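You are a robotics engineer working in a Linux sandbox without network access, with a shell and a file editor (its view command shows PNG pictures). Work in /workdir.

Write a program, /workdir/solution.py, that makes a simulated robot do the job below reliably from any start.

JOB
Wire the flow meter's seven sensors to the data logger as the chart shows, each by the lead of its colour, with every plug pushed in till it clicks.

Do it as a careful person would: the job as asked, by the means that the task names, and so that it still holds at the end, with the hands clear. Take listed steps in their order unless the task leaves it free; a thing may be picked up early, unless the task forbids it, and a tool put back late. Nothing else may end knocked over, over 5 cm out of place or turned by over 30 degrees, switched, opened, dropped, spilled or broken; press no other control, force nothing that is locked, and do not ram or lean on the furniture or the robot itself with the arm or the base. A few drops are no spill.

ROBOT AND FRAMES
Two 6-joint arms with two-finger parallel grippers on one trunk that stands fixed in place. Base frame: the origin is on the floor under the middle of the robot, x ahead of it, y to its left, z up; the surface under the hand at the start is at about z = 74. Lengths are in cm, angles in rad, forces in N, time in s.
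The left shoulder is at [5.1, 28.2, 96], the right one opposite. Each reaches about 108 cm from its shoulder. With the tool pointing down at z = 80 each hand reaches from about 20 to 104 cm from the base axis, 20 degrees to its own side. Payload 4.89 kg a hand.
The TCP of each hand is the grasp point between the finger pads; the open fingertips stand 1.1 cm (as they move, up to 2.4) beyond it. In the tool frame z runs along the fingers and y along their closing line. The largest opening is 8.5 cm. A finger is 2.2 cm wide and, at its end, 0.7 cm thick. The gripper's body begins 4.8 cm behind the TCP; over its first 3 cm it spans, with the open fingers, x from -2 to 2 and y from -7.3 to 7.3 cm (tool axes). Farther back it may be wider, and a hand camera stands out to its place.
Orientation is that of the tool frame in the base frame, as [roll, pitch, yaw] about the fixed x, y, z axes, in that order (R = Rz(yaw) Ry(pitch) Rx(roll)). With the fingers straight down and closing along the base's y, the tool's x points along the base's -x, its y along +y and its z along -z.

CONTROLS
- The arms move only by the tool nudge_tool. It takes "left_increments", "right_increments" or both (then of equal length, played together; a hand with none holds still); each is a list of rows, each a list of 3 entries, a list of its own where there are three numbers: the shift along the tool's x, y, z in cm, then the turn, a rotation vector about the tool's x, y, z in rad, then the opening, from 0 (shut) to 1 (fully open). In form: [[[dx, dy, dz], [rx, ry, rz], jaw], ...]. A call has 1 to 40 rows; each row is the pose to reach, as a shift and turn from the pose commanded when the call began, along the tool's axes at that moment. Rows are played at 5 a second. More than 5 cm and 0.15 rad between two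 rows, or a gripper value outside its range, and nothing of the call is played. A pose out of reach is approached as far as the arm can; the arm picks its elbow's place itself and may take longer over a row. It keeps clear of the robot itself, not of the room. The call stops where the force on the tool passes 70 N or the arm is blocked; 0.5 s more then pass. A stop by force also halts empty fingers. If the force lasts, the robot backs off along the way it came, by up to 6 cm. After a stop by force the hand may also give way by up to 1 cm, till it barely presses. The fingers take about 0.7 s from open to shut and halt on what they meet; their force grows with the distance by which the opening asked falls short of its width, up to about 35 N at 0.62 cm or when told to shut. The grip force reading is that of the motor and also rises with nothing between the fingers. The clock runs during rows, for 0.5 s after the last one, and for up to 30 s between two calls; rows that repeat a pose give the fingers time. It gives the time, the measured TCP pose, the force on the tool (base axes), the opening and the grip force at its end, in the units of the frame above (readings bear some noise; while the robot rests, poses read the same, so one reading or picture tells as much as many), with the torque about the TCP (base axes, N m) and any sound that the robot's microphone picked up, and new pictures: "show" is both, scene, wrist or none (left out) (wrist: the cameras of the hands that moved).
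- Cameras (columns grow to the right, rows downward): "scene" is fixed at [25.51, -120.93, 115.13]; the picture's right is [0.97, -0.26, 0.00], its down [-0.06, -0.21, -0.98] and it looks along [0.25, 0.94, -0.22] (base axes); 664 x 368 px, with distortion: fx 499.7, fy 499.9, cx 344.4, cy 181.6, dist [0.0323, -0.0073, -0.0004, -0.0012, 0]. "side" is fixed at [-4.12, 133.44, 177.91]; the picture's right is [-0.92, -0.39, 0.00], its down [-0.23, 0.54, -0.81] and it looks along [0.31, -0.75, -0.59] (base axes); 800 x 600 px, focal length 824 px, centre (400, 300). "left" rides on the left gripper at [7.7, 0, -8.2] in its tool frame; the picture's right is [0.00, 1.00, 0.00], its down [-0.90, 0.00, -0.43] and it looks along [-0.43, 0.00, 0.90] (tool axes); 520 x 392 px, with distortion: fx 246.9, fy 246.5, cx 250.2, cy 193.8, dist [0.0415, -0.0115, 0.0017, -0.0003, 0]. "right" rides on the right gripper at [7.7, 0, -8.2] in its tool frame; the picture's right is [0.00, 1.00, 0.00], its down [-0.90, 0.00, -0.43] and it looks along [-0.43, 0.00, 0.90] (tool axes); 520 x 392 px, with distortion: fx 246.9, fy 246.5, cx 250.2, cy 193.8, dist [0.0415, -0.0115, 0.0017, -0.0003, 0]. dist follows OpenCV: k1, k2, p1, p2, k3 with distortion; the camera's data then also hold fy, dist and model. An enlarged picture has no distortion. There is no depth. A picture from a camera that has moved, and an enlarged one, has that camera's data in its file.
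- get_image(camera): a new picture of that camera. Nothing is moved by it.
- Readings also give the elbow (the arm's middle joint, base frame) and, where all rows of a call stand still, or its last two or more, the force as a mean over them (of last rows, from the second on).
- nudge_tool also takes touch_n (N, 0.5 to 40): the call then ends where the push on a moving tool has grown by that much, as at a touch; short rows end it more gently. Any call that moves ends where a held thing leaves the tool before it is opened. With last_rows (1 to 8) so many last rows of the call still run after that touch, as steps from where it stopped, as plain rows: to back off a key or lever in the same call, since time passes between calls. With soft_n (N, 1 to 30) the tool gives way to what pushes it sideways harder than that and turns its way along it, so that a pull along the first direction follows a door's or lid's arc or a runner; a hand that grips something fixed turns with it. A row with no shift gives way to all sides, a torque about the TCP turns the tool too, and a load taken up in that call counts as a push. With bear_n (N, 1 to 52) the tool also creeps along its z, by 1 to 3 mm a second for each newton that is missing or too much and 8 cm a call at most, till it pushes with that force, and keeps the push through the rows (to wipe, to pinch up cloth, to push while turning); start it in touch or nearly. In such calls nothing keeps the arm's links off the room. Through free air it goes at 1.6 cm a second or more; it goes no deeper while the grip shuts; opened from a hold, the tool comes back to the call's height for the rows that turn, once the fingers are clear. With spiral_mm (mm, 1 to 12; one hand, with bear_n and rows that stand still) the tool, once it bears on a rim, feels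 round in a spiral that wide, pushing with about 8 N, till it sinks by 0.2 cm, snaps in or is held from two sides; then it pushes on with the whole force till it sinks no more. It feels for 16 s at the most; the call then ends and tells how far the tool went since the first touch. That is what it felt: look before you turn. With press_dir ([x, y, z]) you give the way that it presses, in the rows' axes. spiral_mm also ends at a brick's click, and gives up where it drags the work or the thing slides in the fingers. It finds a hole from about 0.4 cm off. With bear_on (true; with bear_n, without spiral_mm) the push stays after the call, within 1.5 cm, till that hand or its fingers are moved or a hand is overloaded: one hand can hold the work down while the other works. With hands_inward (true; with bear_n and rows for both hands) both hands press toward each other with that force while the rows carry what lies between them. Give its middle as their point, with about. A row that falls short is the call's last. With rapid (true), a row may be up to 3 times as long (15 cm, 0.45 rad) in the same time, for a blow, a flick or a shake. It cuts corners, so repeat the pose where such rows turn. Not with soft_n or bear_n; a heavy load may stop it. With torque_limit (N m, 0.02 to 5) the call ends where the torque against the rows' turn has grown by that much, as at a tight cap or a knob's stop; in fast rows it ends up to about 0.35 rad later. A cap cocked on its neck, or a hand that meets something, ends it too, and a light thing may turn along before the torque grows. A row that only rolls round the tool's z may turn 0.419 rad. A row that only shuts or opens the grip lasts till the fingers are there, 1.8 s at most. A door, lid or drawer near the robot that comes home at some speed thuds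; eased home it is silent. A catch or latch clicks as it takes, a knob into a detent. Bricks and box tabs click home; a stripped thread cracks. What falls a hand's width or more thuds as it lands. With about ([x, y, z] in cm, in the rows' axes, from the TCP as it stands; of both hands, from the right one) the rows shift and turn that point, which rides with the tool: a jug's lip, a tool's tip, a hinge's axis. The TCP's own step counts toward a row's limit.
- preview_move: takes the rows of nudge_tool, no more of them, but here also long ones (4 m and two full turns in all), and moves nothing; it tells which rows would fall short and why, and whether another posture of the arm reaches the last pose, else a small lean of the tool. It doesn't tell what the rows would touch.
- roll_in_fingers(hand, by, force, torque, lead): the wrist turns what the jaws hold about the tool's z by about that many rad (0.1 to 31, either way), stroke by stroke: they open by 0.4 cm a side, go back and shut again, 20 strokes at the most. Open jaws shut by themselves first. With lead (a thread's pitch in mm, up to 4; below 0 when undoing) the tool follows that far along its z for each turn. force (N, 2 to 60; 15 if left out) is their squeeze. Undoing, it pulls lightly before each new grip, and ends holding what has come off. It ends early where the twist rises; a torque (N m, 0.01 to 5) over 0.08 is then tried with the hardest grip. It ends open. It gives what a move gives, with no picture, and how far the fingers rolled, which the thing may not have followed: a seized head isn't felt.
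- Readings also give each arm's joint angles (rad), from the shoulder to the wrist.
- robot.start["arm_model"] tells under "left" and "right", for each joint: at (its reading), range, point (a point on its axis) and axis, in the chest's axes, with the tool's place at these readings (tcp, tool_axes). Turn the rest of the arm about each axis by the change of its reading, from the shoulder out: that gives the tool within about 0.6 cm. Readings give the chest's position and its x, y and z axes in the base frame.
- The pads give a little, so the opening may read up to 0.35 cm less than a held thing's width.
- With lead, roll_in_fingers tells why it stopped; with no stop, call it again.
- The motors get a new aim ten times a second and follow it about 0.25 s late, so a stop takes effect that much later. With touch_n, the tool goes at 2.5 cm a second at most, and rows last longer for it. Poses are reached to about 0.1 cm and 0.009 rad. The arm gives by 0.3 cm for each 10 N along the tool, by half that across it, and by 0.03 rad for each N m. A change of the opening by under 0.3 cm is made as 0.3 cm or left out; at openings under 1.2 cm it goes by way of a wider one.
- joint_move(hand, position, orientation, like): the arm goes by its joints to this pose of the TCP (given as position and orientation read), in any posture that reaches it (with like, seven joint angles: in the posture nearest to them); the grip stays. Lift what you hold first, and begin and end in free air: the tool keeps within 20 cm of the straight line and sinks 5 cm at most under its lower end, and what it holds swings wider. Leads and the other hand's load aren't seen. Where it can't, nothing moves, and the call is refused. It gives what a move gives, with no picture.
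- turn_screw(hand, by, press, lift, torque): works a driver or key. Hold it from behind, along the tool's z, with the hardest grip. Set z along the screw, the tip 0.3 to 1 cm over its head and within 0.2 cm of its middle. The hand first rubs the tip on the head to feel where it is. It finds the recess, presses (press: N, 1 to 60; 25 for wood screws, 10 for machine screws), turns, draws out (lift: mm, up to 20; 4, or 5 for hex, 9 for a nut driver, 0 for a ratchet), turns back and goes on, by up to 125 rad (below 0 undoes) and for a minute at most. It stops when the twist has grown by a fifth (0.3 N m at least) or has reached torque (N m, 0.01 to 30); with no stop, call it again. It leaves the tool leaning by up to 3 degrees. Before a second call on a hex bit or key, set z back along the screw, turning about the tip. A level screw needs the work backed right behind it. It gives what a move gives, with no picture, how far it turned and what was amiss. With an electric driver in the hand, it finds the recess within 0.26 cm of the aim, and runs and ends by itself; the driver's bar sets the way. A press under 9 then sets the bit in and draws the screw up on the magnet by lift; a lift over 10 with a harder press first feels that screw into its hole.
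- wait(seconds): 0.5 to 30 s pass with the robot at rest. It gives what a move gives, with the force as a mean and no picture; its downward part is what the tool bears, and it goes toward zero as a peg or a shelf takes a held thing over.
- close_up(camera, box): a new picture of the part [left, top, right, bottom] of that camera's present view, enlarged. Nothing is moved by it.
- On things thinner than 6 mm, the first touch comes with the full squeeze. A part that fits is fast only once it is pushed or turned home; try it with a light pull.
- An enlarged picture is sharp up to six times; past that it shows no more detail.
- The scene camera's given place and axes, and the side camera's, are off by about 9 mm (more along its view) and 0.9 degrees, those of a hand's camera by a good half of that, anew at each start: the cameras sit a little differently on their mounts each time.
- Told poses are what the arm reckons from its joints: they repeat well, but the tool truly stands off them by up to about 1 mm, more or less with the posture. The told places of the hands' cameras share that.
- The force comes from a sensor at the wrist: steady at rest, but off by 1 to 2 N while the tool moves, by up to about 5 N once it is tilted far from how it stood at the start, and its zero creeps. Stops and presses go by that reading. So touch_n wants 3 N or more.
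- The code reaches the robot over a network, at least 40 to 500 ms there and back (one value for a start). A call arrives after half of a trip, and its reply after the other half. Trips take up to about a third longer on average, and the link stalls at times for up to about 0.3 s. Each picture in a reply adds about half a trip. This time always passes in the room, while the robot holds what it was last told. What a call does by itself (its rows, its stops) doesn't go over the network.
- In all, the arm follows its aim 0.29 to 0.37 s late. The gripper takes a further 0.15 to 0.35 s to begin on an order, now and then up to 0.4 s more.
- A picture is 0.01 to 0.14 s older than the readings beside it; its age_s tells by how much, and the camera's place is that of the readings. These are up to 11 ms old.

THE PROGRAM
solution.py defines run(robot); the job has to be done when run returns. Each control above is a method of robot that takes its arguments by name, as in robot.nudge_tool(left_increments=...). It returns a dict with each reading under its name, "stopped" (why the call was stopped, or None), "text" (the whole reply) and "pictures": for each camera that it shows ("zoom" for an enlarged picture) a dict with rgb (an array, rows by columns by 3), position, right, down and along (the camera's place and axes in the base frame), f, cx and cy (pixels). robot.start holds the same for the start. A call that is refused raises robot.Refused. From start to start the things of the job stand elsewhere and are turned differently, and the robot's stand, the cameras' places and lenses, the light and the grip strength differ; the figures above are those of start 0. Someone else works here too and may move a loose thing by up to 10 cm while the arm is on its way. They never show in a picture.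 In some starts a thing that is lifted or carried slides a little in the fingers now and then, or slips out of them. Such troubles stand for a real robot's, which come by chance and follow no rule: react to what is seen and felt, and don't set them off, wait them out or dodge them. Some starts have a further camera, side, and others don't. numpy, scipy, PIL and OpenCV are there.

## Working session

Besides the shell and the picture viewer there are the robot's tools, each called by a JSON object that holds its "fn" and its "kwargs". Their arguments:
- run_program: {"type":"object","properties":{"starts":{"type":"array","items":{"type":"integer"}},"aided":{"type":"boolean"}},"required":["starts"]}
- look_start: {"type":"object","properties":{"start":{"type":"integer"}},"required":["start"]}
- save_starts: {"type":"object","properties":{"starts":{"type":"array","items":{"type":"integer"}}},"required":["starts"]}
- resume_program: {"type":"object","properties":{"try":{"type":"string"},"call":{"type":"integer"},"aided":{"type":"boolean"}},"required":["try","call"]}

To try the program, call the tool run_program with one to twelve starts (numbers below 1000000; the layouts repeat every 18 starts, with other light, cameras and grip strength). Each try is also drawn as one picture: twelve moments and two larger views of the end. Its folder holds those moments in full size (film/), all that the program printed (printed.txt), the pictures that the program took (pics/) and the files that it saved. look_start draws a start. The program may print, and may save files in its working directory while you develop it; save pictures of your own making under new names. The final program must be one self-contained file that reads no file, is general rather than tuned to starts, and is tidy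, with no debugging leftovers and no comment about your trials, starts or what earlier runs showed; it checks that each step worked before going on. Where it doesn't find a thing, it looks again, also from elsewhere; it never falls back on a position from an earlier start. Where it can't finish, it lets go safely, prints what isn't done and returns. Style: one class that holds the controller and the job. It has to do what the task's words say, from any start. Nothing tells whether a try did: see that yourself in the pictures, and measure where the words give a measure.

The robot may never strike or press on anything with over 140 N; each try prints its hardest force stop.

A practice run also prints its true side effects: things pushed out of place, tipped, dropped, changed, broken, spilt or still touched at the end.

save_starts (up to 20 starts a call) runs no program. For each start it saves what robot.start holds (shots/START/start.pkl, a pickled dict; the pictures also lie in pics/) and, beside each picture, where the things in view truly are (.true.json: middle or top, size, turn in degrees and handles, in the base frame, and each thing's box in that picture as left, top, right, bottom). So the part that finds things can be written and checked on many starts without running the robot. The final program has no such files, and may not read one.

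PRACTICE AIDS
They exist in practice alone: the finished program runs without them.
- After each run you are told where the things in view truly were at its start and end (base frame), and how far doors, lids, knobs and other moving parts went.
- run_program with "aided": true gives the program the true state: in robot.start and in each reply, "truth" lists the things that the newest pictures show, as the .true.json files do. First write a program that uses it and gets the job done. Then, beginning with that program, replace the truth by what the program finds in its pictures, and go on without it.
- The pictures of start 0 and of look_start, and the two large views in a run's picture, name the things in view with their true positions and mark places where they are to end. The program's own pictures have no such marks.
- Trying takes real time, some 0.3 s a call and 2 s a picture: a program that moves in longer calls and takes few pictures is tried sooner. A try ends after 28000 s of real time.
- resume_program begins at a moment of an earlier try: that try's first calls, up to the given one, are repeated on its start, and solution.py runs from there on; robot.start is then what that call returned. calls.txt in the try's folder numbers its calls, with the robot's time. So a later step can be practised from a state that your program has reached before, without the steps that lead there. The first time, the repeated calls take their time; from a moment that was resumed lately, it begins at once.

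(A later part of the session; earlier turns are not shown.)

{"fn": "run_program", "kwargs": {"starts": [129,130,131,132,133,134,135,136,137,138,139,140]}}

```text
start 129: the program ran to its end; ended at 1009 s after 401 calls; force stops 0; side effects: none; picture: runs/047_start129/film.png
truly, at the start (base frame, cm): red lead middle [61.9, -1.7, 74.2]; red plug middle [62.5, 30.3, 74.7], turned 179.0 degrees; red plug middle [61.3, -33.6, 74.7], turned -1.0 degrees; yellow lead middle [75.4, 14.4, 74.3]; yellow plug middle [69.1, 45.5, 74.7], turned -168.0 degrees; yellow plug middle [81.6, -16.5, 74.7], turned -7.0 degrees; blue lead middle [79.3, 0.6, 74.2]; blue plug middle [79.4, 32.3, 74.7], turned 172.0 degrees; blue plug middle [80.5, -30.9, 74.7], turned 13.0 degrees; green lead middle [68.7, 6.6, 74.2]; green plug middle [68.1, 38.6, 74.7], turned -179.0 degrees; green plug middle [69.4, -25.4, 74.7], turned 1.0 degrees; white lead middle [76.4, 6.7, 74.3]; white plug middle [77.3, 38.5, 74.7], turned 178.0 degrees; white plug middle [76.4, -25.2, 74.7], turned -1.0 degrees; purple lead middle [64.2, 8.4, 74.2]
truly, at the end (base frame, cm): red lead middle [67.7, 15.4, 75.4]; red plug middle [80.9, 36.5, 77.6], turned 94.0 degrees; red plug middle [81.0, -4.7, 77.6], turned 92.0 degrees; yellow lead middle [72.7, 11.4, 74.9]; yellow plug middle [80.9, 32.0, 77.6], turned 93.0 degrees; yellow plug middle [81.0, -12.5, 77.6], turned 92.0 degrees; blue lead middle [74.9, 8.4, 75.4]; blue plug middle [81.0, 27.5, 77.6], turned 92.0 degrees; blue plug middle [81.0, -0.8, 77.6], turned -92.0 degrees; green lead middle [68.7, 2.3, 75.2]; green plug middle [81.0, 23.1, 77.6], turned 91.0 degrees; green plug middle [81.0, -20.3, 77.6], turned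 93.0 degrees; white lead middle [69.3, 5.1, 75.1]; white plug middle [81.0, 18.5, 77.6], turned 93.0 degrees; white plug middle [81.0, -8.6, 77.6], turned 89.0 degrees; purple lead middle [68.0, -7.0, 75.2]
All seven plugs have clicked home in the flow meter.
All seven plugs have clicked home in the data logger.

start 130: the program ran to its end; ended at 866 s after 370 calls; force stops 0; side effects: none; picture: runs/047_start130/film.png
truly, at the start (base frame, cm): red lead middle [46.2, -4.5, 74.2]; red plug middle [44.7, 27.4, 74.7], turned -177.0 degrees; red plug middle [47.8, -36.5, 74.7], turned 3.0 degrees; yellow lead middle [59.9, 13.1, 74.3]; yellow plug middle [54.2, 44.5, 74.7], turned -171.0 degrees; yellow plug middle [64.8, -18.4, 74.7], turned 5.0 degrees; blue lead middle [66.0, -3.1, 74.2]; blue plug middle [65.1, 28.8, 74.7], turned -178.0 degrees; blue plug middle [66.9, -35.1, 74.7], turned 2.0 degrees; green lead middle [52.4, 1.0, 74.2]; green plug middle [52.4, 33.0, 74.7], turned 180.0 degrees; green plug middle [52.4, -31.0, 74.7], turned 0.0 degrees; white lead middle [60.7, 9.5, 74.3]; white plug middle [61.7, 40.8, 74.7], turned 180.0 degrees; white plug middle [60.1, -21.8, 74.7], turned 9.0 degrees; purple lead middle [50.1, 10.0, 74.2]
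truly, at the end (base frame, cm): red lead middle [52.7, 15.3, 75.3]; red plug middle [66.0, 36.5, 77.6], turned 93.0 degrees; red plug middle [66.0, -4.7, 77.6], turned 93.0 degrees; yellow lead middle [54.4, 11.1, 75.2]; yellow plug middle [66.0, 32.0, 77.6], turned 93.0 degrees; yellow plug middle [66.0, -12.5, 77.6], turned -93.0 degrees; blue lead middle [61.1, 6.8, 76.0]; blue plug middle [65.9, 27.5, 77.5], turned 94.0 degrees; blue plug middle [66.0, -0.9, 77.6], turned 92.0 degrees; green lead middle [53.9, 0.8, 75.2]; green plug middle [66.0, 23.0, 77.6], turned 93.0 degrees; green plug middle [66.0, -20.3, 77.5], turned 94.0 degrees; white lead middle [55.0, 2.6, 75.6]; white plug middle [66.0, 18.5, 77.6], turned 90.0 degrees; white plug middle [66.0, -8.7, 77.6], turned -90.0 degrees; purple lead middle [53.0, -6.8, 75.2]
All seven plugs have clicked home in the flow meter.
All seven plugs have clicked home in the data logger.

start 131: the program ran to its end; ended at 859 s after 334 calls; force stops 0; side effects: none; picture: runs/047_start131/film.png
truly, at the start (base frame, cm): red lead middle [56.6, -8.6, 74.2]; red plug middle [55.0, 23.2, 74.7], turned -168.0 degrees; red plug middle [56.1, -40.6, 74.7], turned -1.0 degrees; yellow lead middle [63.7, 4.6, 74.2]; yellow plug middle [63.4, 36.6, 74.7], turned -179.0 degrees; yellow plug middle [64.1, -27.3, 74.7], turned 0.0 degrees; blue lead middle [74.2, -7.7, 74.2]; blue plug middle [72.9, 24.3, 74.7], turned -178.0 degrees; blue plug middle [75.6, -39.6, 74.7], turned 2.0 degrees; green lead middle [62.1, -4.7, 74.2]; green plug middle [62.1, 27.3, 74.7], turned 180.0 degrees; green plug middle [62.0, -36.7, 74.7], turned -1.0 degrees; white lead middle [70.4, 2.1, 74.2]; white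 plug middle [70.6, 34.1, 74.7], turned 179.0 degrees; white plug middle [70.0, -29.9, 74.7], turned -1.0 degrees; purple lead middle [58.1, -1.9, 74.2]
truly, at the end (base frame, cm): red lead middle [62.6, 10.9, 75.4]; red plug middle [76.0, 31.5, 77.6], turned 93.0 degrees; red plug middle [76.0, -9.7, 77.6], turned 92.0 degrees; yellow lead middle [64.2, 4.5, 75.1]; yellow plug middle [76.0, 27.0, 77.6], turned 93.0 degrees; yellow plug middle [76.0, -17.5, 77.6], turned 93.0 degrees; blue lead middle [68.4, 9.3, 75.2]; blue plug middle [76.0, 22.5, 77.6], turned 93.0 degrees; blue plug middle [75.9, -5.9, 77.5], turned 96.0 degrees; green lead middle [63.9, -2.5, 75.1]; green plug middle [76.0, 18.0, 77.6], turned 93.0 degrees; green plug middle [76.0, -25.3, 77.6], turned 92.0 degrees; white lead middle [67.7, 1.3, 75.2]; white plug middle [76.0, 13.5, 77.6], turned 92.0 degrees; white plug middle [76.0, -13.6, 77.6], turned 91.0 degrees; purple lead middle [62.9, -12.3, 75.4]
All seven plugs have clicked home in the flow meter.
All seven plugs have clicked home in the data logger.

start 132: the program ran to its end; ended at 1042 s after 398 calls; force stops 0; side effects: none; picture: runs/047_start132/film.png
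truly, at the start (base frame, cm): red lead middle [51.8, -12.8, 74.2]; red plug middle [51.9, 19.2, 74.7], turned 180.0 degrees; red plug middle [51.8, -44.7, 74.7], turned -1.0 degrees; yellow lead middle [60.2, -3.0, 74.2]; yellow plug middle [60.2, 29.0, 74.7], turned -180.0 degrees; yellow plug middle [60.2, -35.0, 74.7], turned 0.0 degrees; blue lead middle [68.8, -12.0, 74.3]; blue plug middle [65.5, 19.3, 74.8], turned -163.0 degrees; blue plug middle [68.0, -43.9, 74.7], turned -1.0 degrees; green lead middle [57.2, -9.3, 74.2]; green plug middle [57.6, 22.7, 74.7], turned 179.0 degrees; green plug middle [56.8, -41.3, 74.7], turned -1.0 degrees; white lead middle [66.9, -4.3, 74.2]; white plug middle [68.6, 27.4, 74.7], turned -179.0 degrees; white plug middle [66.7, -36.1, 74.7], turned -2.0 degrees; purple lead middle [54.3, -2.5, 74.2]
truly, at the end (base frame, cm): red lead middle [57.6, 5.7, 75.3]; red plug middle [71.0, 26.5, 77.6], turned 94.0 degrees; red plug middle [71.0, -14.7, 77.6], turned 93.0 degrees; yellow lead middle [59.8, 0.7, 75.2]; yellow plug middle [71.0, 22.0, 77.6], turned 93.0 degrees; yellow plug middle [71.0, -22.5, 77.6], turned 90.0 degrees; blue lead middle [61.3, -0.1, 75.4]; blue plug middle [71.0, 17.5, 77.6], turned 93.0 degrees; blue plug middle [71.0, -10.9, 77.6], turned 92.0 degrees; green lead middle [58.8, -8.0, 75.1]; green plug middle [71.0, 13.0, 77.5], turned 94.0 degrees; green plug middle [71.0, -30.3, 77.6], turned 93.0 degrees; white lead middle [62.8, -4.2, 75.2]; white plug middle [71.0, 8.5, 77.6], turned 92.0 degrees; white plug middle [71.0, -18.7, 77.6], turned -94.0 degrees; purple lead middle [58.0, -16.5, 75.2]
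All seven plugs have clicked home in the flow meter.
All seven plugs have clicked home in the data logger.

start 133: the program ran to its end; ended at 857 s after 333 calls; force stops 0; side effects: none; picture: runs/047_start133/film.png
truly, at the start (base frame, cm): red lead middle [56.5, -11.6, 74.2]; red plug middle [54.8, 20.4, 74.7], turned -177.0 degrees; red plug middle [58.1, -43.5, 74.7], turned 3.0 degrees; yellow lead middle [68.4, 4.3, 74.2]; yellow plug middle [72.4, 35.6, 74.7], turned -172.0 degrees; yellow plug middle [68.2, -26.6, 74.7], turned 23.0 degrees; blue lead middle [73.5, -10.5, 74.2]; blue plug middle [73.3, 21.4, 74.7], turned 180.0 degrees; blue plug middle [74.2, -42.1, 74.7], turned 9.0 degrees; green lead middle [63.7, -8.4, 74.2]; green plug middle [64.1, 23.6, 74.7], turned 175.0 degrees; green plug middle [64.5, -40.3, 74.7], turned 1.0 degrees; white lead middle [71.5, -1.2, 74.4]; white plug middle [67.5, 30.5, 74.7], turned 179.0 degrees; white plug middle [76.0, -32.7, 74.7], turned -1.0 degrees; purple lead middle [61.1, 2.1, 74.2]
truly, at the end (base frame, cm): red lead middle [62.7, 6.0, 75.4]; red plug middle [76.0, 26.5, 77.6], turned 93.0 degrees; red plug middle [76.0, -14.7, 77.6], turned 92.0 degrees; yellow lead middle [64.1, 0.5, 75.1]; yellow plug middle [76.0, 22.0, 77.6], turned 93.0 degrees; yellow plug middle [76.0, -22.5, 77.6], turned 91.0 degrees; blue lead middle [67.0, 1.1, 75.1]; blue plug middle [75.9, 17.5, 77.6], turned 92.0 degrees; blue plug middle [76.0, -10.8, 77.6], turned -92.0 degrees; green lead middle [63.5, -8.7, 75.2]; green plug middle [75.9, 13.0, 77.5], turned 95.0 degrees; green plug middle [76.0, -30.3, 77.6], turned 93.0 degrees; white lead middle [67.8, -3.8, 75.4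]; white plug middle [76.0, 8.5, 77.6], turned 90.0 degrees; white plug middle [76.0, -18.6, 77.6], turned -91.0 degrees; purple lead middle [63.0, -16.2, 75.3]
All seven plugs have clicked home in the flow meter.
All seven plugs have clicked home in the data logger.

start 134: the program ran to its end; ended at 991 s after 375 calls; force stops 0; side effects: none; picture: runs/047_start134/film.png
truly, at the start (base frame, cm): red lead middle [49.9, -15.7, 74.2]; red plug middle [46.3, 16.0, 74.7], turned -174.0 degrees; red plug middle [52.6, -47.5, 74.7], turned 5.0 degrees; yellow lead middle [54.5, -2.0, 74.2]; yellow plug middle [54.6, 30.0, 74.7], turned -180.0 degrees; yellow plug middle [54.6, -33.9, 74.7], turned 0.0 degrees; blue lead middle [61.8, -15.9, 74.3]; blue plug middle [66.3, 15.2, 74.7], turned 154.0 degrees; blue plug middle [60.3, -47.8, 74.7], turned -4.0 degrees; green lead middle [50.2, -12.9, 74.4]; green plug middle [51.5, 18.0, 74.7], turned -167.0 degrees; green plug middle [48.3, -43.8, 74.7], turned 12.0 degrees; white lead middle [64.7, -4.3, 74.2]; white plug middle [62.5, 27.1, 74.7], turned 168.0 degrees; white plug middle [66.2, -36.1, 74.7], turned 3.0 degrees; purple lead middle [51.5, 0.8, 74.4]
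truly, at the end (base frame, cm): red lead middle [52.7, 5.4, 75.3]; red plug middle [66.0, 26.5, 77.6], turned 93.0 degrees; red plug middle [66.0, -14.7, 77.6], turned 90.0 degrees; yellow lead middle [54.7, -1.3, 75.0]; yellow plug middle [66.0, 22.0, 77.6], turned 93.0 degrees; yellow plug middle [66.0, -22.6, 77.6], turned 93.0 degrees; blue lead middle [57.8, 1.4, 75.3]; blue plug middle [66.0, 17.5, 77.6], turned 92.0 degrees; blue plug middle [66.0, -10.9, 77.6], turned 93.0 degrees; green lead middle [53.5, -8.4, 75.3]; green plug middle [66.0, 13.0, 77.6], turned -92.0 degrees; green plug middle [66.0, -30.3, 77.6], turned 90.0 degrees; white lead middle [59.1, -9.5, 75.5]; white plug middle [66.0, 8.5, 77.6], turned 92.0 degrees; white plug middle [66.0, -18.7, 77.6], turned 91.0 degrees; purple lead middle [53.2, -16.4, 75.4]
All seven plugs have clicked home in the flow meter.
All seven plugs have clicked home in the data logger.

start 135: the program ran to its end; ended at 811 s after 325 calls; force stops 0; side effects: none; picture: runs/047_start135/film.png
truly, at the start (base frame, cm): red lead middle [51.8, -11.7, 74.2]; red plug middle [50.2, 20.2, 74.7], turned -177.0 degrees; red plug middle [53.4, -43.7, 74.7], turned 2.0 degrees; yellow lead middle [60.3, 2.6, 74.2]; yellow plug middle [61.7, 34.6, 74.7], turned 177.0 degrees; yellow plug middle [59.0, -29.3, 74.7], turned -3.0 degrees; blue lead middle [68.9, -10.6, 74.4]; blue plug middle [68.0, 19.8, 74.7], turned 161.0 degrees; blue plug middle [70.0, -41.9, 74.7], turned 0.0 degrees; green lead middle [58.0, -10.8, 74.2]; green plug middle [58.1, 21.2, 74.7], turned 180.0 degrees; green plug middle [57.9, -42.8, 74.7], turned 0.0 degrees; white lead middle [71.2, -1.8, 74.2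]; white plug middle [68.9, 29.9, 74.7], turned -179.0 degrees; white plug middle [71.3, -33.7, 74.7], turned 1.0 degrees; purple lead middle [54.8, -0.9, 74.2]
truly, at the end (base frame, cm): red lead middle [57.7, 5.8, 75.2]; red plug middle [71.0, 26.5, 77.6], turned 91.0 degrees; red plug middle [71.0, -14.7, 77.6], turned 91.0 degrees; yellow lead middle [59.6, 0.8, 75.1]; yellow plug middle [71.0, 22.0, 77.6], turned 92.0 degrees; yellow plug middle [71.0, -22.5, 77.6], turned 91.0 degrees; blue lead middle [65.2, -1.9, 75.5]; blue plug middle [71.0, 17.5, 77.6], turned 91.0 degrees; blue plug middle [71.0, -10.8, 77.6], turned 90.0 degrees; green lead middle [58.6, -9.3, 75.2]; green plug middle [71.0, 13.0, 77.6], turned 91.0 degrees; green plug middle [71.0, -30.3, 77.6], turned 90.0 degrees; white lead middle [64.3, -4.9, 75.2]; white plug middle [71.0, 8.5, 77.6], turned 93.0 degrees; white plug middle [70.9, -18.6, 77.7], turned 86.0 degrees; purple lead middle [60.0, -16.0, 75.5]
All seven plugs have clicked home in the flow meter.
All seven plugs have clicked home in the data logger.

start 136: the program ran to its end; ended at 959 s after 344 calls; force stops 0; side effects: none; picture: runs/047_start136/film.png
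truly, at the start (base frame, cm): red lead middle [50.8, 7.1, 74.2]; red plug middle [50.2, 39.1, 74.7], turned -179.0 degrees; red plug middle [51.5, -24.8, 74.7], turned 1.0 degrees; yellow lead middle [60.0, 13.8, 74.2]; yellow plug middle [60.4, 45.7, 74.7], turned 180.0 degrees; yellow plug middle [59.8, -18.2, 74.7], turned -1.0 degrees; blue lead middle [69.0, 4.8, 74.3]; blue plug middle [71.3, 36.4, 74.8], turned 159.0 degrees; blue plug middle [69.0, -27.1, 74.7], turned -1.0 degrees; green lead middle [57.4, 4.5, 74.2]; green plug middle [57.1, 36.5, 74.7], turned -180.0 degrees; green plug middle [57.7, -27.4, 74.7], turned 0.0 degrees; white lead middle [70.2, 12.1, 74.3]; white plug middle [69.5, 44.0, 74.7], turned -179.0 degrees; white plug middle [70.8, -19.8, 74.7], turned -1.0 degrees; purple lead middle [52.8, 14.9, 74.2]
truly, at the end (base frame, cm): red lead middle [57.7, 20.9, 75.4]; red plug middle [71.0, 41.5, 77.6], turned 94.0 degrees; red plug middle [71.0, 0.3, 77.5], turned 93.0 degrees; yellow lead middle [59.7, 14.1, 75.0]; yellow plug middle [71.0, 37.0, 77.6], turned 93.0 degrees; yellow plug middle [71.0, -7.6, 77.6], turned 93.0 degrees; blue lead middle [64.0, 15.4, 75.2]; blue plug middle [71.0, 32.5, 77.6], turned 92.0 degrees; blue plug middle [70.9, 4.1, 77.5], turned 98.0 degrees; green lead middle [58.9, 6.0, 75.3]; green plug middle [71.0, 28.0, 77.6], turned 93.0 degrees; green plug middle [71.0, -15.3, 77.6], turned 89.0 degrees; white lead middle [62.8, 5.2, 75.5]; white plug middle [71.0, 23.5, 77.6], turned 92.0 degrees; white plug middle [71.0, -3.7, 77.6], turned -93.0 degrees; purple lead middle [58.0, -2.5, 75.4]
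All seven plugs have clicked home in the flow meter.
All seven plugs have clicked home in the data logger.

start 137: the program ran to its end; ended at 934 s after 351 calls; force stops 0; side effects: none; picture: runs/047_start137/film.png
truly, at the start (base frame, cm): red lead middle [65.6, 0.3, 74.2]; red plug middle [65.2, 32.3, 74.7], turned -179.0 degrees; red plug middle [65.9, -31.7, 74.7], turned 1.0 degrees; yellow lead middle [84.5, 13.8, 74.2]; yellow plug middle [81.9, 45.5, 74.7], turned -177.0 degrees; yellow plug middle [86.3, -17.9, 74.7], turned 4.0 degrees; blue lead middle [83.1, 1.0, 74.3]; blue plug middle [85.5, 32.7, 74.7], turned 173.0 degrees; blue plug middle [84.0, -30.9, 74.7], turned -1.0 degrees; green lead middle [74.1, -5.8, 74.2]; green plug middle [72.0, 26.2, 74.7], turned -176.0 degrees; green plug middle [76.3, -37.7, 74.7], turned 4.0 degrees; white lead middle [80.8, 7.0, 74.2]; white plug middle [80.8, 39.0, 74.7], turned 180.0 degrees; white plug middle [80.8, -25.0, 74.7], turned 0.0 degrees; purple lead middle [69.3, 11.1, 74.2]
truly, at the end (base frame, cm): red lead middle [72.6, 15.7, 75.6]; red plug middle [86.0, 36.5, 77.6], turned 91.0 degrees; red plug middle [86.0, -4.7, 77.6], turned 91.0 degrees; yellow lead middle [76.9, 11.7, 75.0]; yellow plug middle [86.0, 32.0, 77.6], turned 93.0 degrees; yellow plug middle [86.0, -12.5, 77.6], turned 93.0 degrees; blue lead middle [73.5, 16.2, 75.1]; blue plug middle [86.0, 27.5, 77.6], turned 91.0 degrees; blue plug middle [86.0, -0.9, 77.6], turned 93.0 degrees; green lead middle [73.9, 0.6, 75.6]; green plug middle [86.0, 23.0, 77.6], turned 91.0 degrees; green plug middle [86.0, -20.3, 77.6], turned 91.0 degrees; white lead middle [77.0, 6.1, 75.2]; white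 plug middle [86.0, 18.5, 77.6], turned 92.0 degrees; white plug middle [86.0, -8.7, 77.6], turned 91.0 degrees; purple lead middle [72.9, -7.3, 75.3]
All seven plugs have clicked home in the flow meter.
All seven plugs have clicked home in the data logger.

start 138: the program ran to its end; ended at 781 s after 320 calls; force stops 0; side effects: none; picture: runs/047_start138/film.png
truly, at the start (base frame, cm): red lead middle [50.9, 7.9, 74.2]; red plug middle [50.8, 39.9, 74.7], turned -180.0 degrees; red plug middle [51.1, -24.1, 74.7], turned 0.0 degrees; yellow lead middle [59.2, 16.4, 74.2]; yellow plug middle [58.7, 48.4, 74.7], turned -179.0 degrees; yellow plug middle [61.5, -15.4, 74.7], turned 13.0 degrees; blue lead middle [70.7, -0.9, 74.2]; blue plug middle [69.0, 31.0, 74.7], turned -175.0 degrees; blue plug middle [72.6, -32.8, 74.7], turned 3.0 degrees; green lead middle [58.1, 6.2, 74.2]; green plug middle [57.7, 38.2, 74.7], turned 179.0 degrees; green plug middle [59.2, -25.7, 74.7], turned 4.0 degrees; white lead middle [66.7, 10.0, 74.2]; white plug middle [67.3, 41.8, 74.7], turned -178.0 degrees; white plug middle [66.6, -21.8, 74.7], turned 1.0 degrees; purple lead middle [65.6, 23.5, 74.5]
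truly, at the end (base frame, cm): red lead middle [58.4, 20.6, 75.3]; red plug middle [71.0, 41.5, 77.6], turned 91.0 degrees; red plug middle [71.0, 0.3, 77.6], turned 93.0 degrees; yellow lead middle [58.9, 15.0, 75.2]; yellow plug middle [71.0, 37.0, 77.6], turned 92.0 degrees; yellow plug middle [71.0, -7.5, 77.6], turned 93.0 degrees; blue lead middle [68.5, 10.2, 74.9]; blue plug middle [71.0, 32.5, 77.6], turned 92.0 degrees; blue plug middle [71.0, 4.2, 77.6], turned 90.0 degrees; green lead middle [58.4, 6.2, 75.2]; green plug middle [71.0, 28.0, 77.6], turned 93.0 degrees; green plug middle [71.0, -15.3, 77.6], turned 92.0 degrees; white lead middle [63.5, 7.7, 75.1]; white plug middle [71.0, 23.5, 77.6], turned 94.0 degrees; white plug middle [71.0, -3.6, 77.6], turned 91.0 degrees; purple lead middle [59.9, -1.5, 75.4]
All seven plugs have clicked home in the flow meter.
All seven plugs have clicked home in the data logger.

start 139: the program ran to its end; ended at 940 s after 362 calls; force stops 0; side effects: none; picture: runs/047_start139/film.png
truly, at the start (base frame, cm): red lead middle [46.8, -17.6, 74.2]; red plug middle [47.1, 14.3, 74.7], turned 179.0 degrees; red plug middle [46.4, -49.6, 74.7], turned -1.0 degrees; yellow lead middle [56.8, -0.5, 74.3]; yellow plug middle [55.8, 31.2, 74.7], turned 178.0 degrees; yellow plug middle [65.9, -30.3, 74.8], turned 26.0 degrees; blue lead middle [64.2, -10.3, 74.2]; blue plug middle [64.6, 21.7, 74.7], turned 179.0 degrees; blue plug middle [63.9, -42.2, 74.7], turned -1.0 degrees; green lead middle [53.2, -17.2, 74.2]; green plug middle [52.3, 14.8, 74.7], turned -178.0 degrees; green plug middle [54.7, -49.1, 74.7], turned 2.0 degrees; white lead middle [61.3, -1.4, 74.2]; white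 plug middle [62.7, 30.5, 74.7], turned 177.0 degrees; white plug middle [59.8, -33.4, 74.7], turned -3.0 degrees; purple lead middle [48.2, -1.3, 74.2]
truly, at the end (base frame, cm): red lead middle [52.8, 5.7, 75.3]; red plug middle [65.9, 26.5, 77.6], turned 93.0 degrees; red plug middle [66.0, -14.7, 77.5], turned 93.0 degrees; yellow lead middle [54.4, 1.0, 75.0]; yellow plug middle [66.0, 22.0, 77.6], turned 93.0 degrees; yellow plug middle [66.0, -22.5, 77.6], turned 93.0 degrees; blue lead middle [60.1, -1.7, 75.2]; blue plug middle [66.0, 17.5, 77.6], turned 93.0 degrees; blue plug middle [66.0, -10.8, 77.6], turned 90.0 degrees; green lead middle [54.4, -10.6, 75.0]; green plug middle [66.0, 13.0, 77.6], turned 93.0 degrees; green plug middle [66.0, -30.3, 77.6], turned 94.0 degrees; white lead middle [56.2, -7.1, 75.5]; white plug middle [66.0, 8.5, 77.6], turned 93.0 degrees; white plug middle [66.0, -18.6, 77.6], turned 90.0 degrees; purple lead middle [53.7, -14.8, 75.5]
All seven plugs have clicked home in the flow meter.
All seven plugs have clicked home in the data logger.

start 140: the program ran to its end; ended at 921 s after 362 calls; force stops 0; side effects: none; picture: runs/047_start140/film.png
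truly, at the start (base frame, cm): red lead middle [31.3, -49.1, 74.2]; red plug middle [31.4, -17.1, 74.7], turned 180.0 degrees; red plug middle [31.1, -81.1, 74.7], turned -1.0 degrees; yellow lead middle [51.7, -34.2, 74.2]; yellow plug middle [51.5, -2.2, 74.7], turned -180.0 degrees; yellow plug middle [51.8, -66.2, 74.7], turned 0.0 degrees; blue lead middle [50.0, -46.1, 74.2]; blue plug middle [49.3, -14.1, 74.7], turned -179.0 degrees; blue plug middle [50.8, -78.0, 74.7], turned 1.0 degrees; green lead middle [37.2, -49.6, 74.2]; green plug middle [38.0, -17.6, 74.7], turned 179.0 degrees; green plug middle [36.4, -81.5, 74.7], turned -2.0 degrees; white lead middle [46.3, -42.3, 74.2]; white plug middle [42.7, -10.8, 74.7], turned -166.0 degrees; white plug middle [48.2, -73.8, 74.7], turned -10.0 degrees; purple lead middle [33.1, -42.5, 74.2]
truly, at the end (base frame, cm): red lead middle [37.8, -34.9, 75.6]; red plug middle [51.0, -13.5, 77.6], turned 91.0 degrees; red plug middle [51.0, -54.7, 77.6], turned 93.0 degrees; yellow lead middle [41.3, -37.9, 74.9]; yellow plug middle [51.0, -18.0, 77.6], turned 94.0 degrees; yellow plug middle [51.0, -62.5, 77.6], turned 90.0 degrees; blue lead middle [41.9, -41.7, 75.4]; blue plug middle [51.0, -22.5, 77.6], turned 91.0 degrees; blue plug middle [51.0, -50.8, 77.6], turned 91.0 degrees; green lead middle [38.7, -49.0, 75.2]; green plug middle [51.0, -27.0, 77.6], turned 91.0 degrees; green plug middle [51.0, -70.3, 77.6], turned 91.0 degrees; white lead middle [38.9, -43.9, 75.2]; white plug middle [51.0, -31.5, 77.6], turned 91.0 degrees; white plug middle [51.0, -58.6, 77.6], turned 90.0 degrees; purple lead middle [38.1, -56.7, 75.4]
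All seven plugs have clicked home in the flow meter.
All seven plugs have clicked home in the data logger.
```

```bash
cd /workdir; ls runs/047_start129 runs/047_start129/film; ls runs/047_start129/pics | tail -6; ls runs/047_start129/pics | head -24; cat dev/ends.py
```

```text
runs/047_start129:
calls.txt
film
film.png
pics
printed.txt
solution.py

runs/047_start129/film:
00_0s.png
01_34s.png
02_77s.png
03_101s.png
04_154s.png
05_223s.png
06_319s.png
07_448s.png
08_627s.png
09_741s.png
10_866s.png
11_1009s.png
440_zoom.json
440_zoom.png
450_right.json
450_right.png
453_left.json
453_left.png
000_left.json
000_left.png
000_right.json
000_right.png
000_scene.json
000_scene.png
000_side.json
000_side.png
004_right.json
004_right.png
006_right.json
006_right.png
009_right.json
009_right.png
011_right.json
011_right.png
014_right.json
014_right.png
015_zoom.json
015_zoom.png
019_left.json
019_left.png
022_left.json
022_left.png
import glob,re,sys,os
for r in sorted(glob.glob('/workdir/runs/'+sys.argv[1]+'*')):
    if not os.path.exists(r+'/trace.txt'): continue
    L=open(r+'/trace.txt').read().split('\n')
    for i,l in enumerate(L):
        if l.startswith('#') and ' take ' in l and (sys.argv[2] if len(sys.argv)>2 else 'ends') in l:
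            P=[]
            for x in L[i+1:i+9]:
                if x.startswith(('pick','shift')): P.append(x)
                elif not x.startswith('#'): break
            def f(x):
                m=re.match(r'(\w+) \w ([\d.]+) \[(.*?)\] \[(.*?)\] F \[(.*?)\] w ([\d.-]+) ([\d.-]+)(.*)',x)
                return f"{m[1][0]} z{m[3].split(',')[2]} F{m[5].split(',')[2]} w{m[6]}{' STOP70' if 'limit' in m[8] else ' touch' if 'stopped' in m[8] else ''}", m[4].split(',')[1]
            print(r[14:],l.split()[1],l.split()[3],l.split('(')[-1],'lean',f(P[1])[1],'|',' | '.join(f(x)[0] for x in P[:5]))
```

View /workdir/runs/047_start136/film.png

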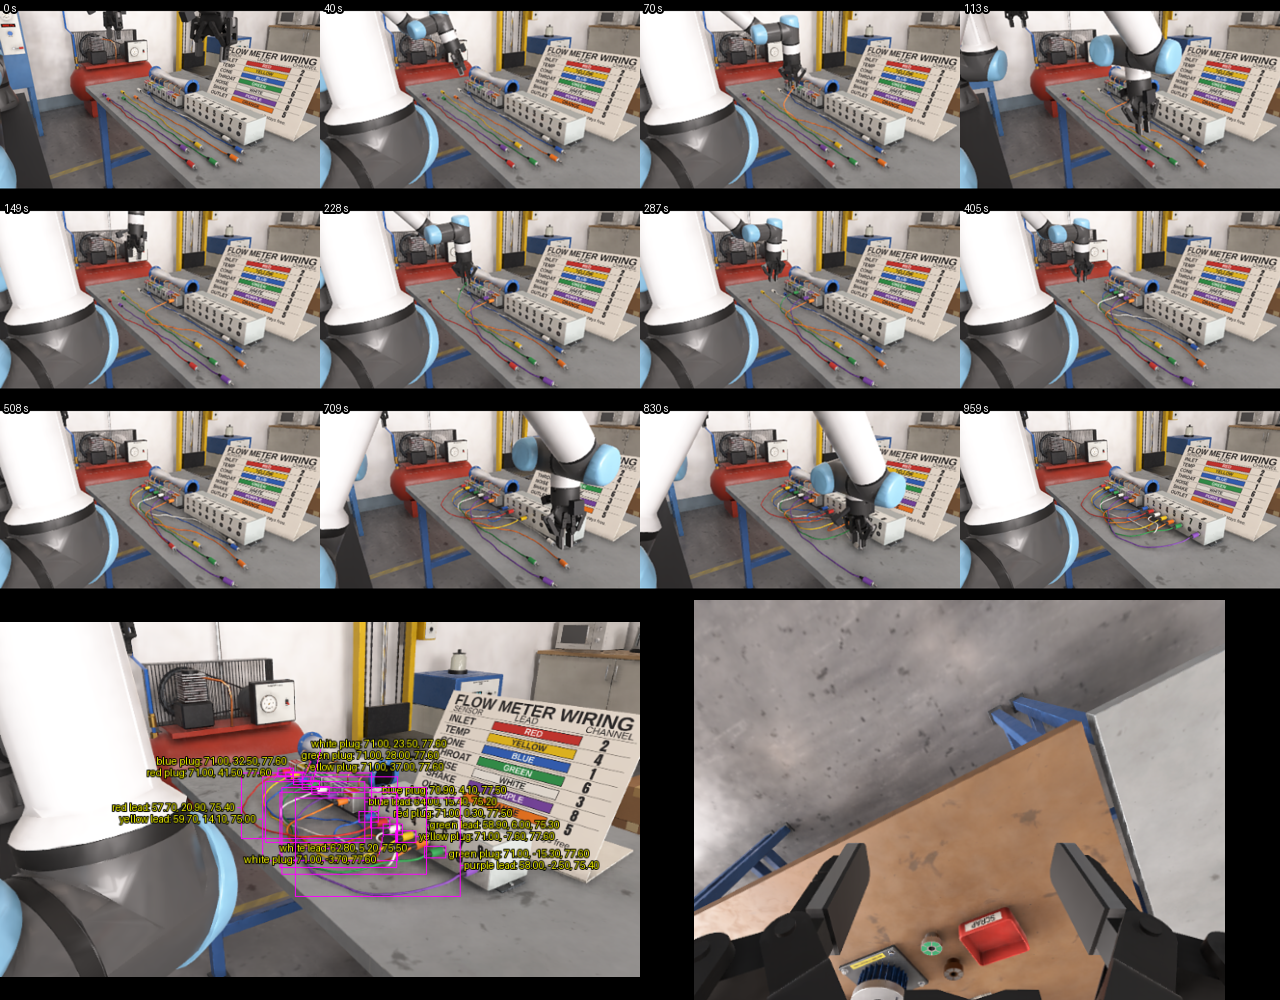

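```bash
cd /workdir; cat > dev/fin.py <<'E'
import sys,glob,cv2,numpy as np
run=sys.argv[1]
for hand in ("left","right"):
    tiles=[]
    for r in sorted(glob.glob(f"/workdir/runs/{run}_*")):
        f=sorted(glob.glob(f"{r}/pics/*_{hand}.png"),key=lambda p:int(p.split("/")[-1].split("_")[0]))[-1]
        im=cv2.imread(f)[20:230]
        im=cv2.resize(im,None,fx=1.25,fy=1.25,interpolation=cv2.INTER_CUBIC)
        cv2.putText(im,r[-3:],(4,18),0,0.6,(0,255,255),2)
        tiles.append(im)
    while len(tiles)%3: tiles.append(tiles[0]*0)
    cv2.imwrite(f"/workdir/dev/fin_{hand}.png",np.vstack([np.hstack(tiles[i:i+3]) for i in range(0,len(tiles),3)]))
E
python3 dev/fin.py 047
```

```text
(no output)
```

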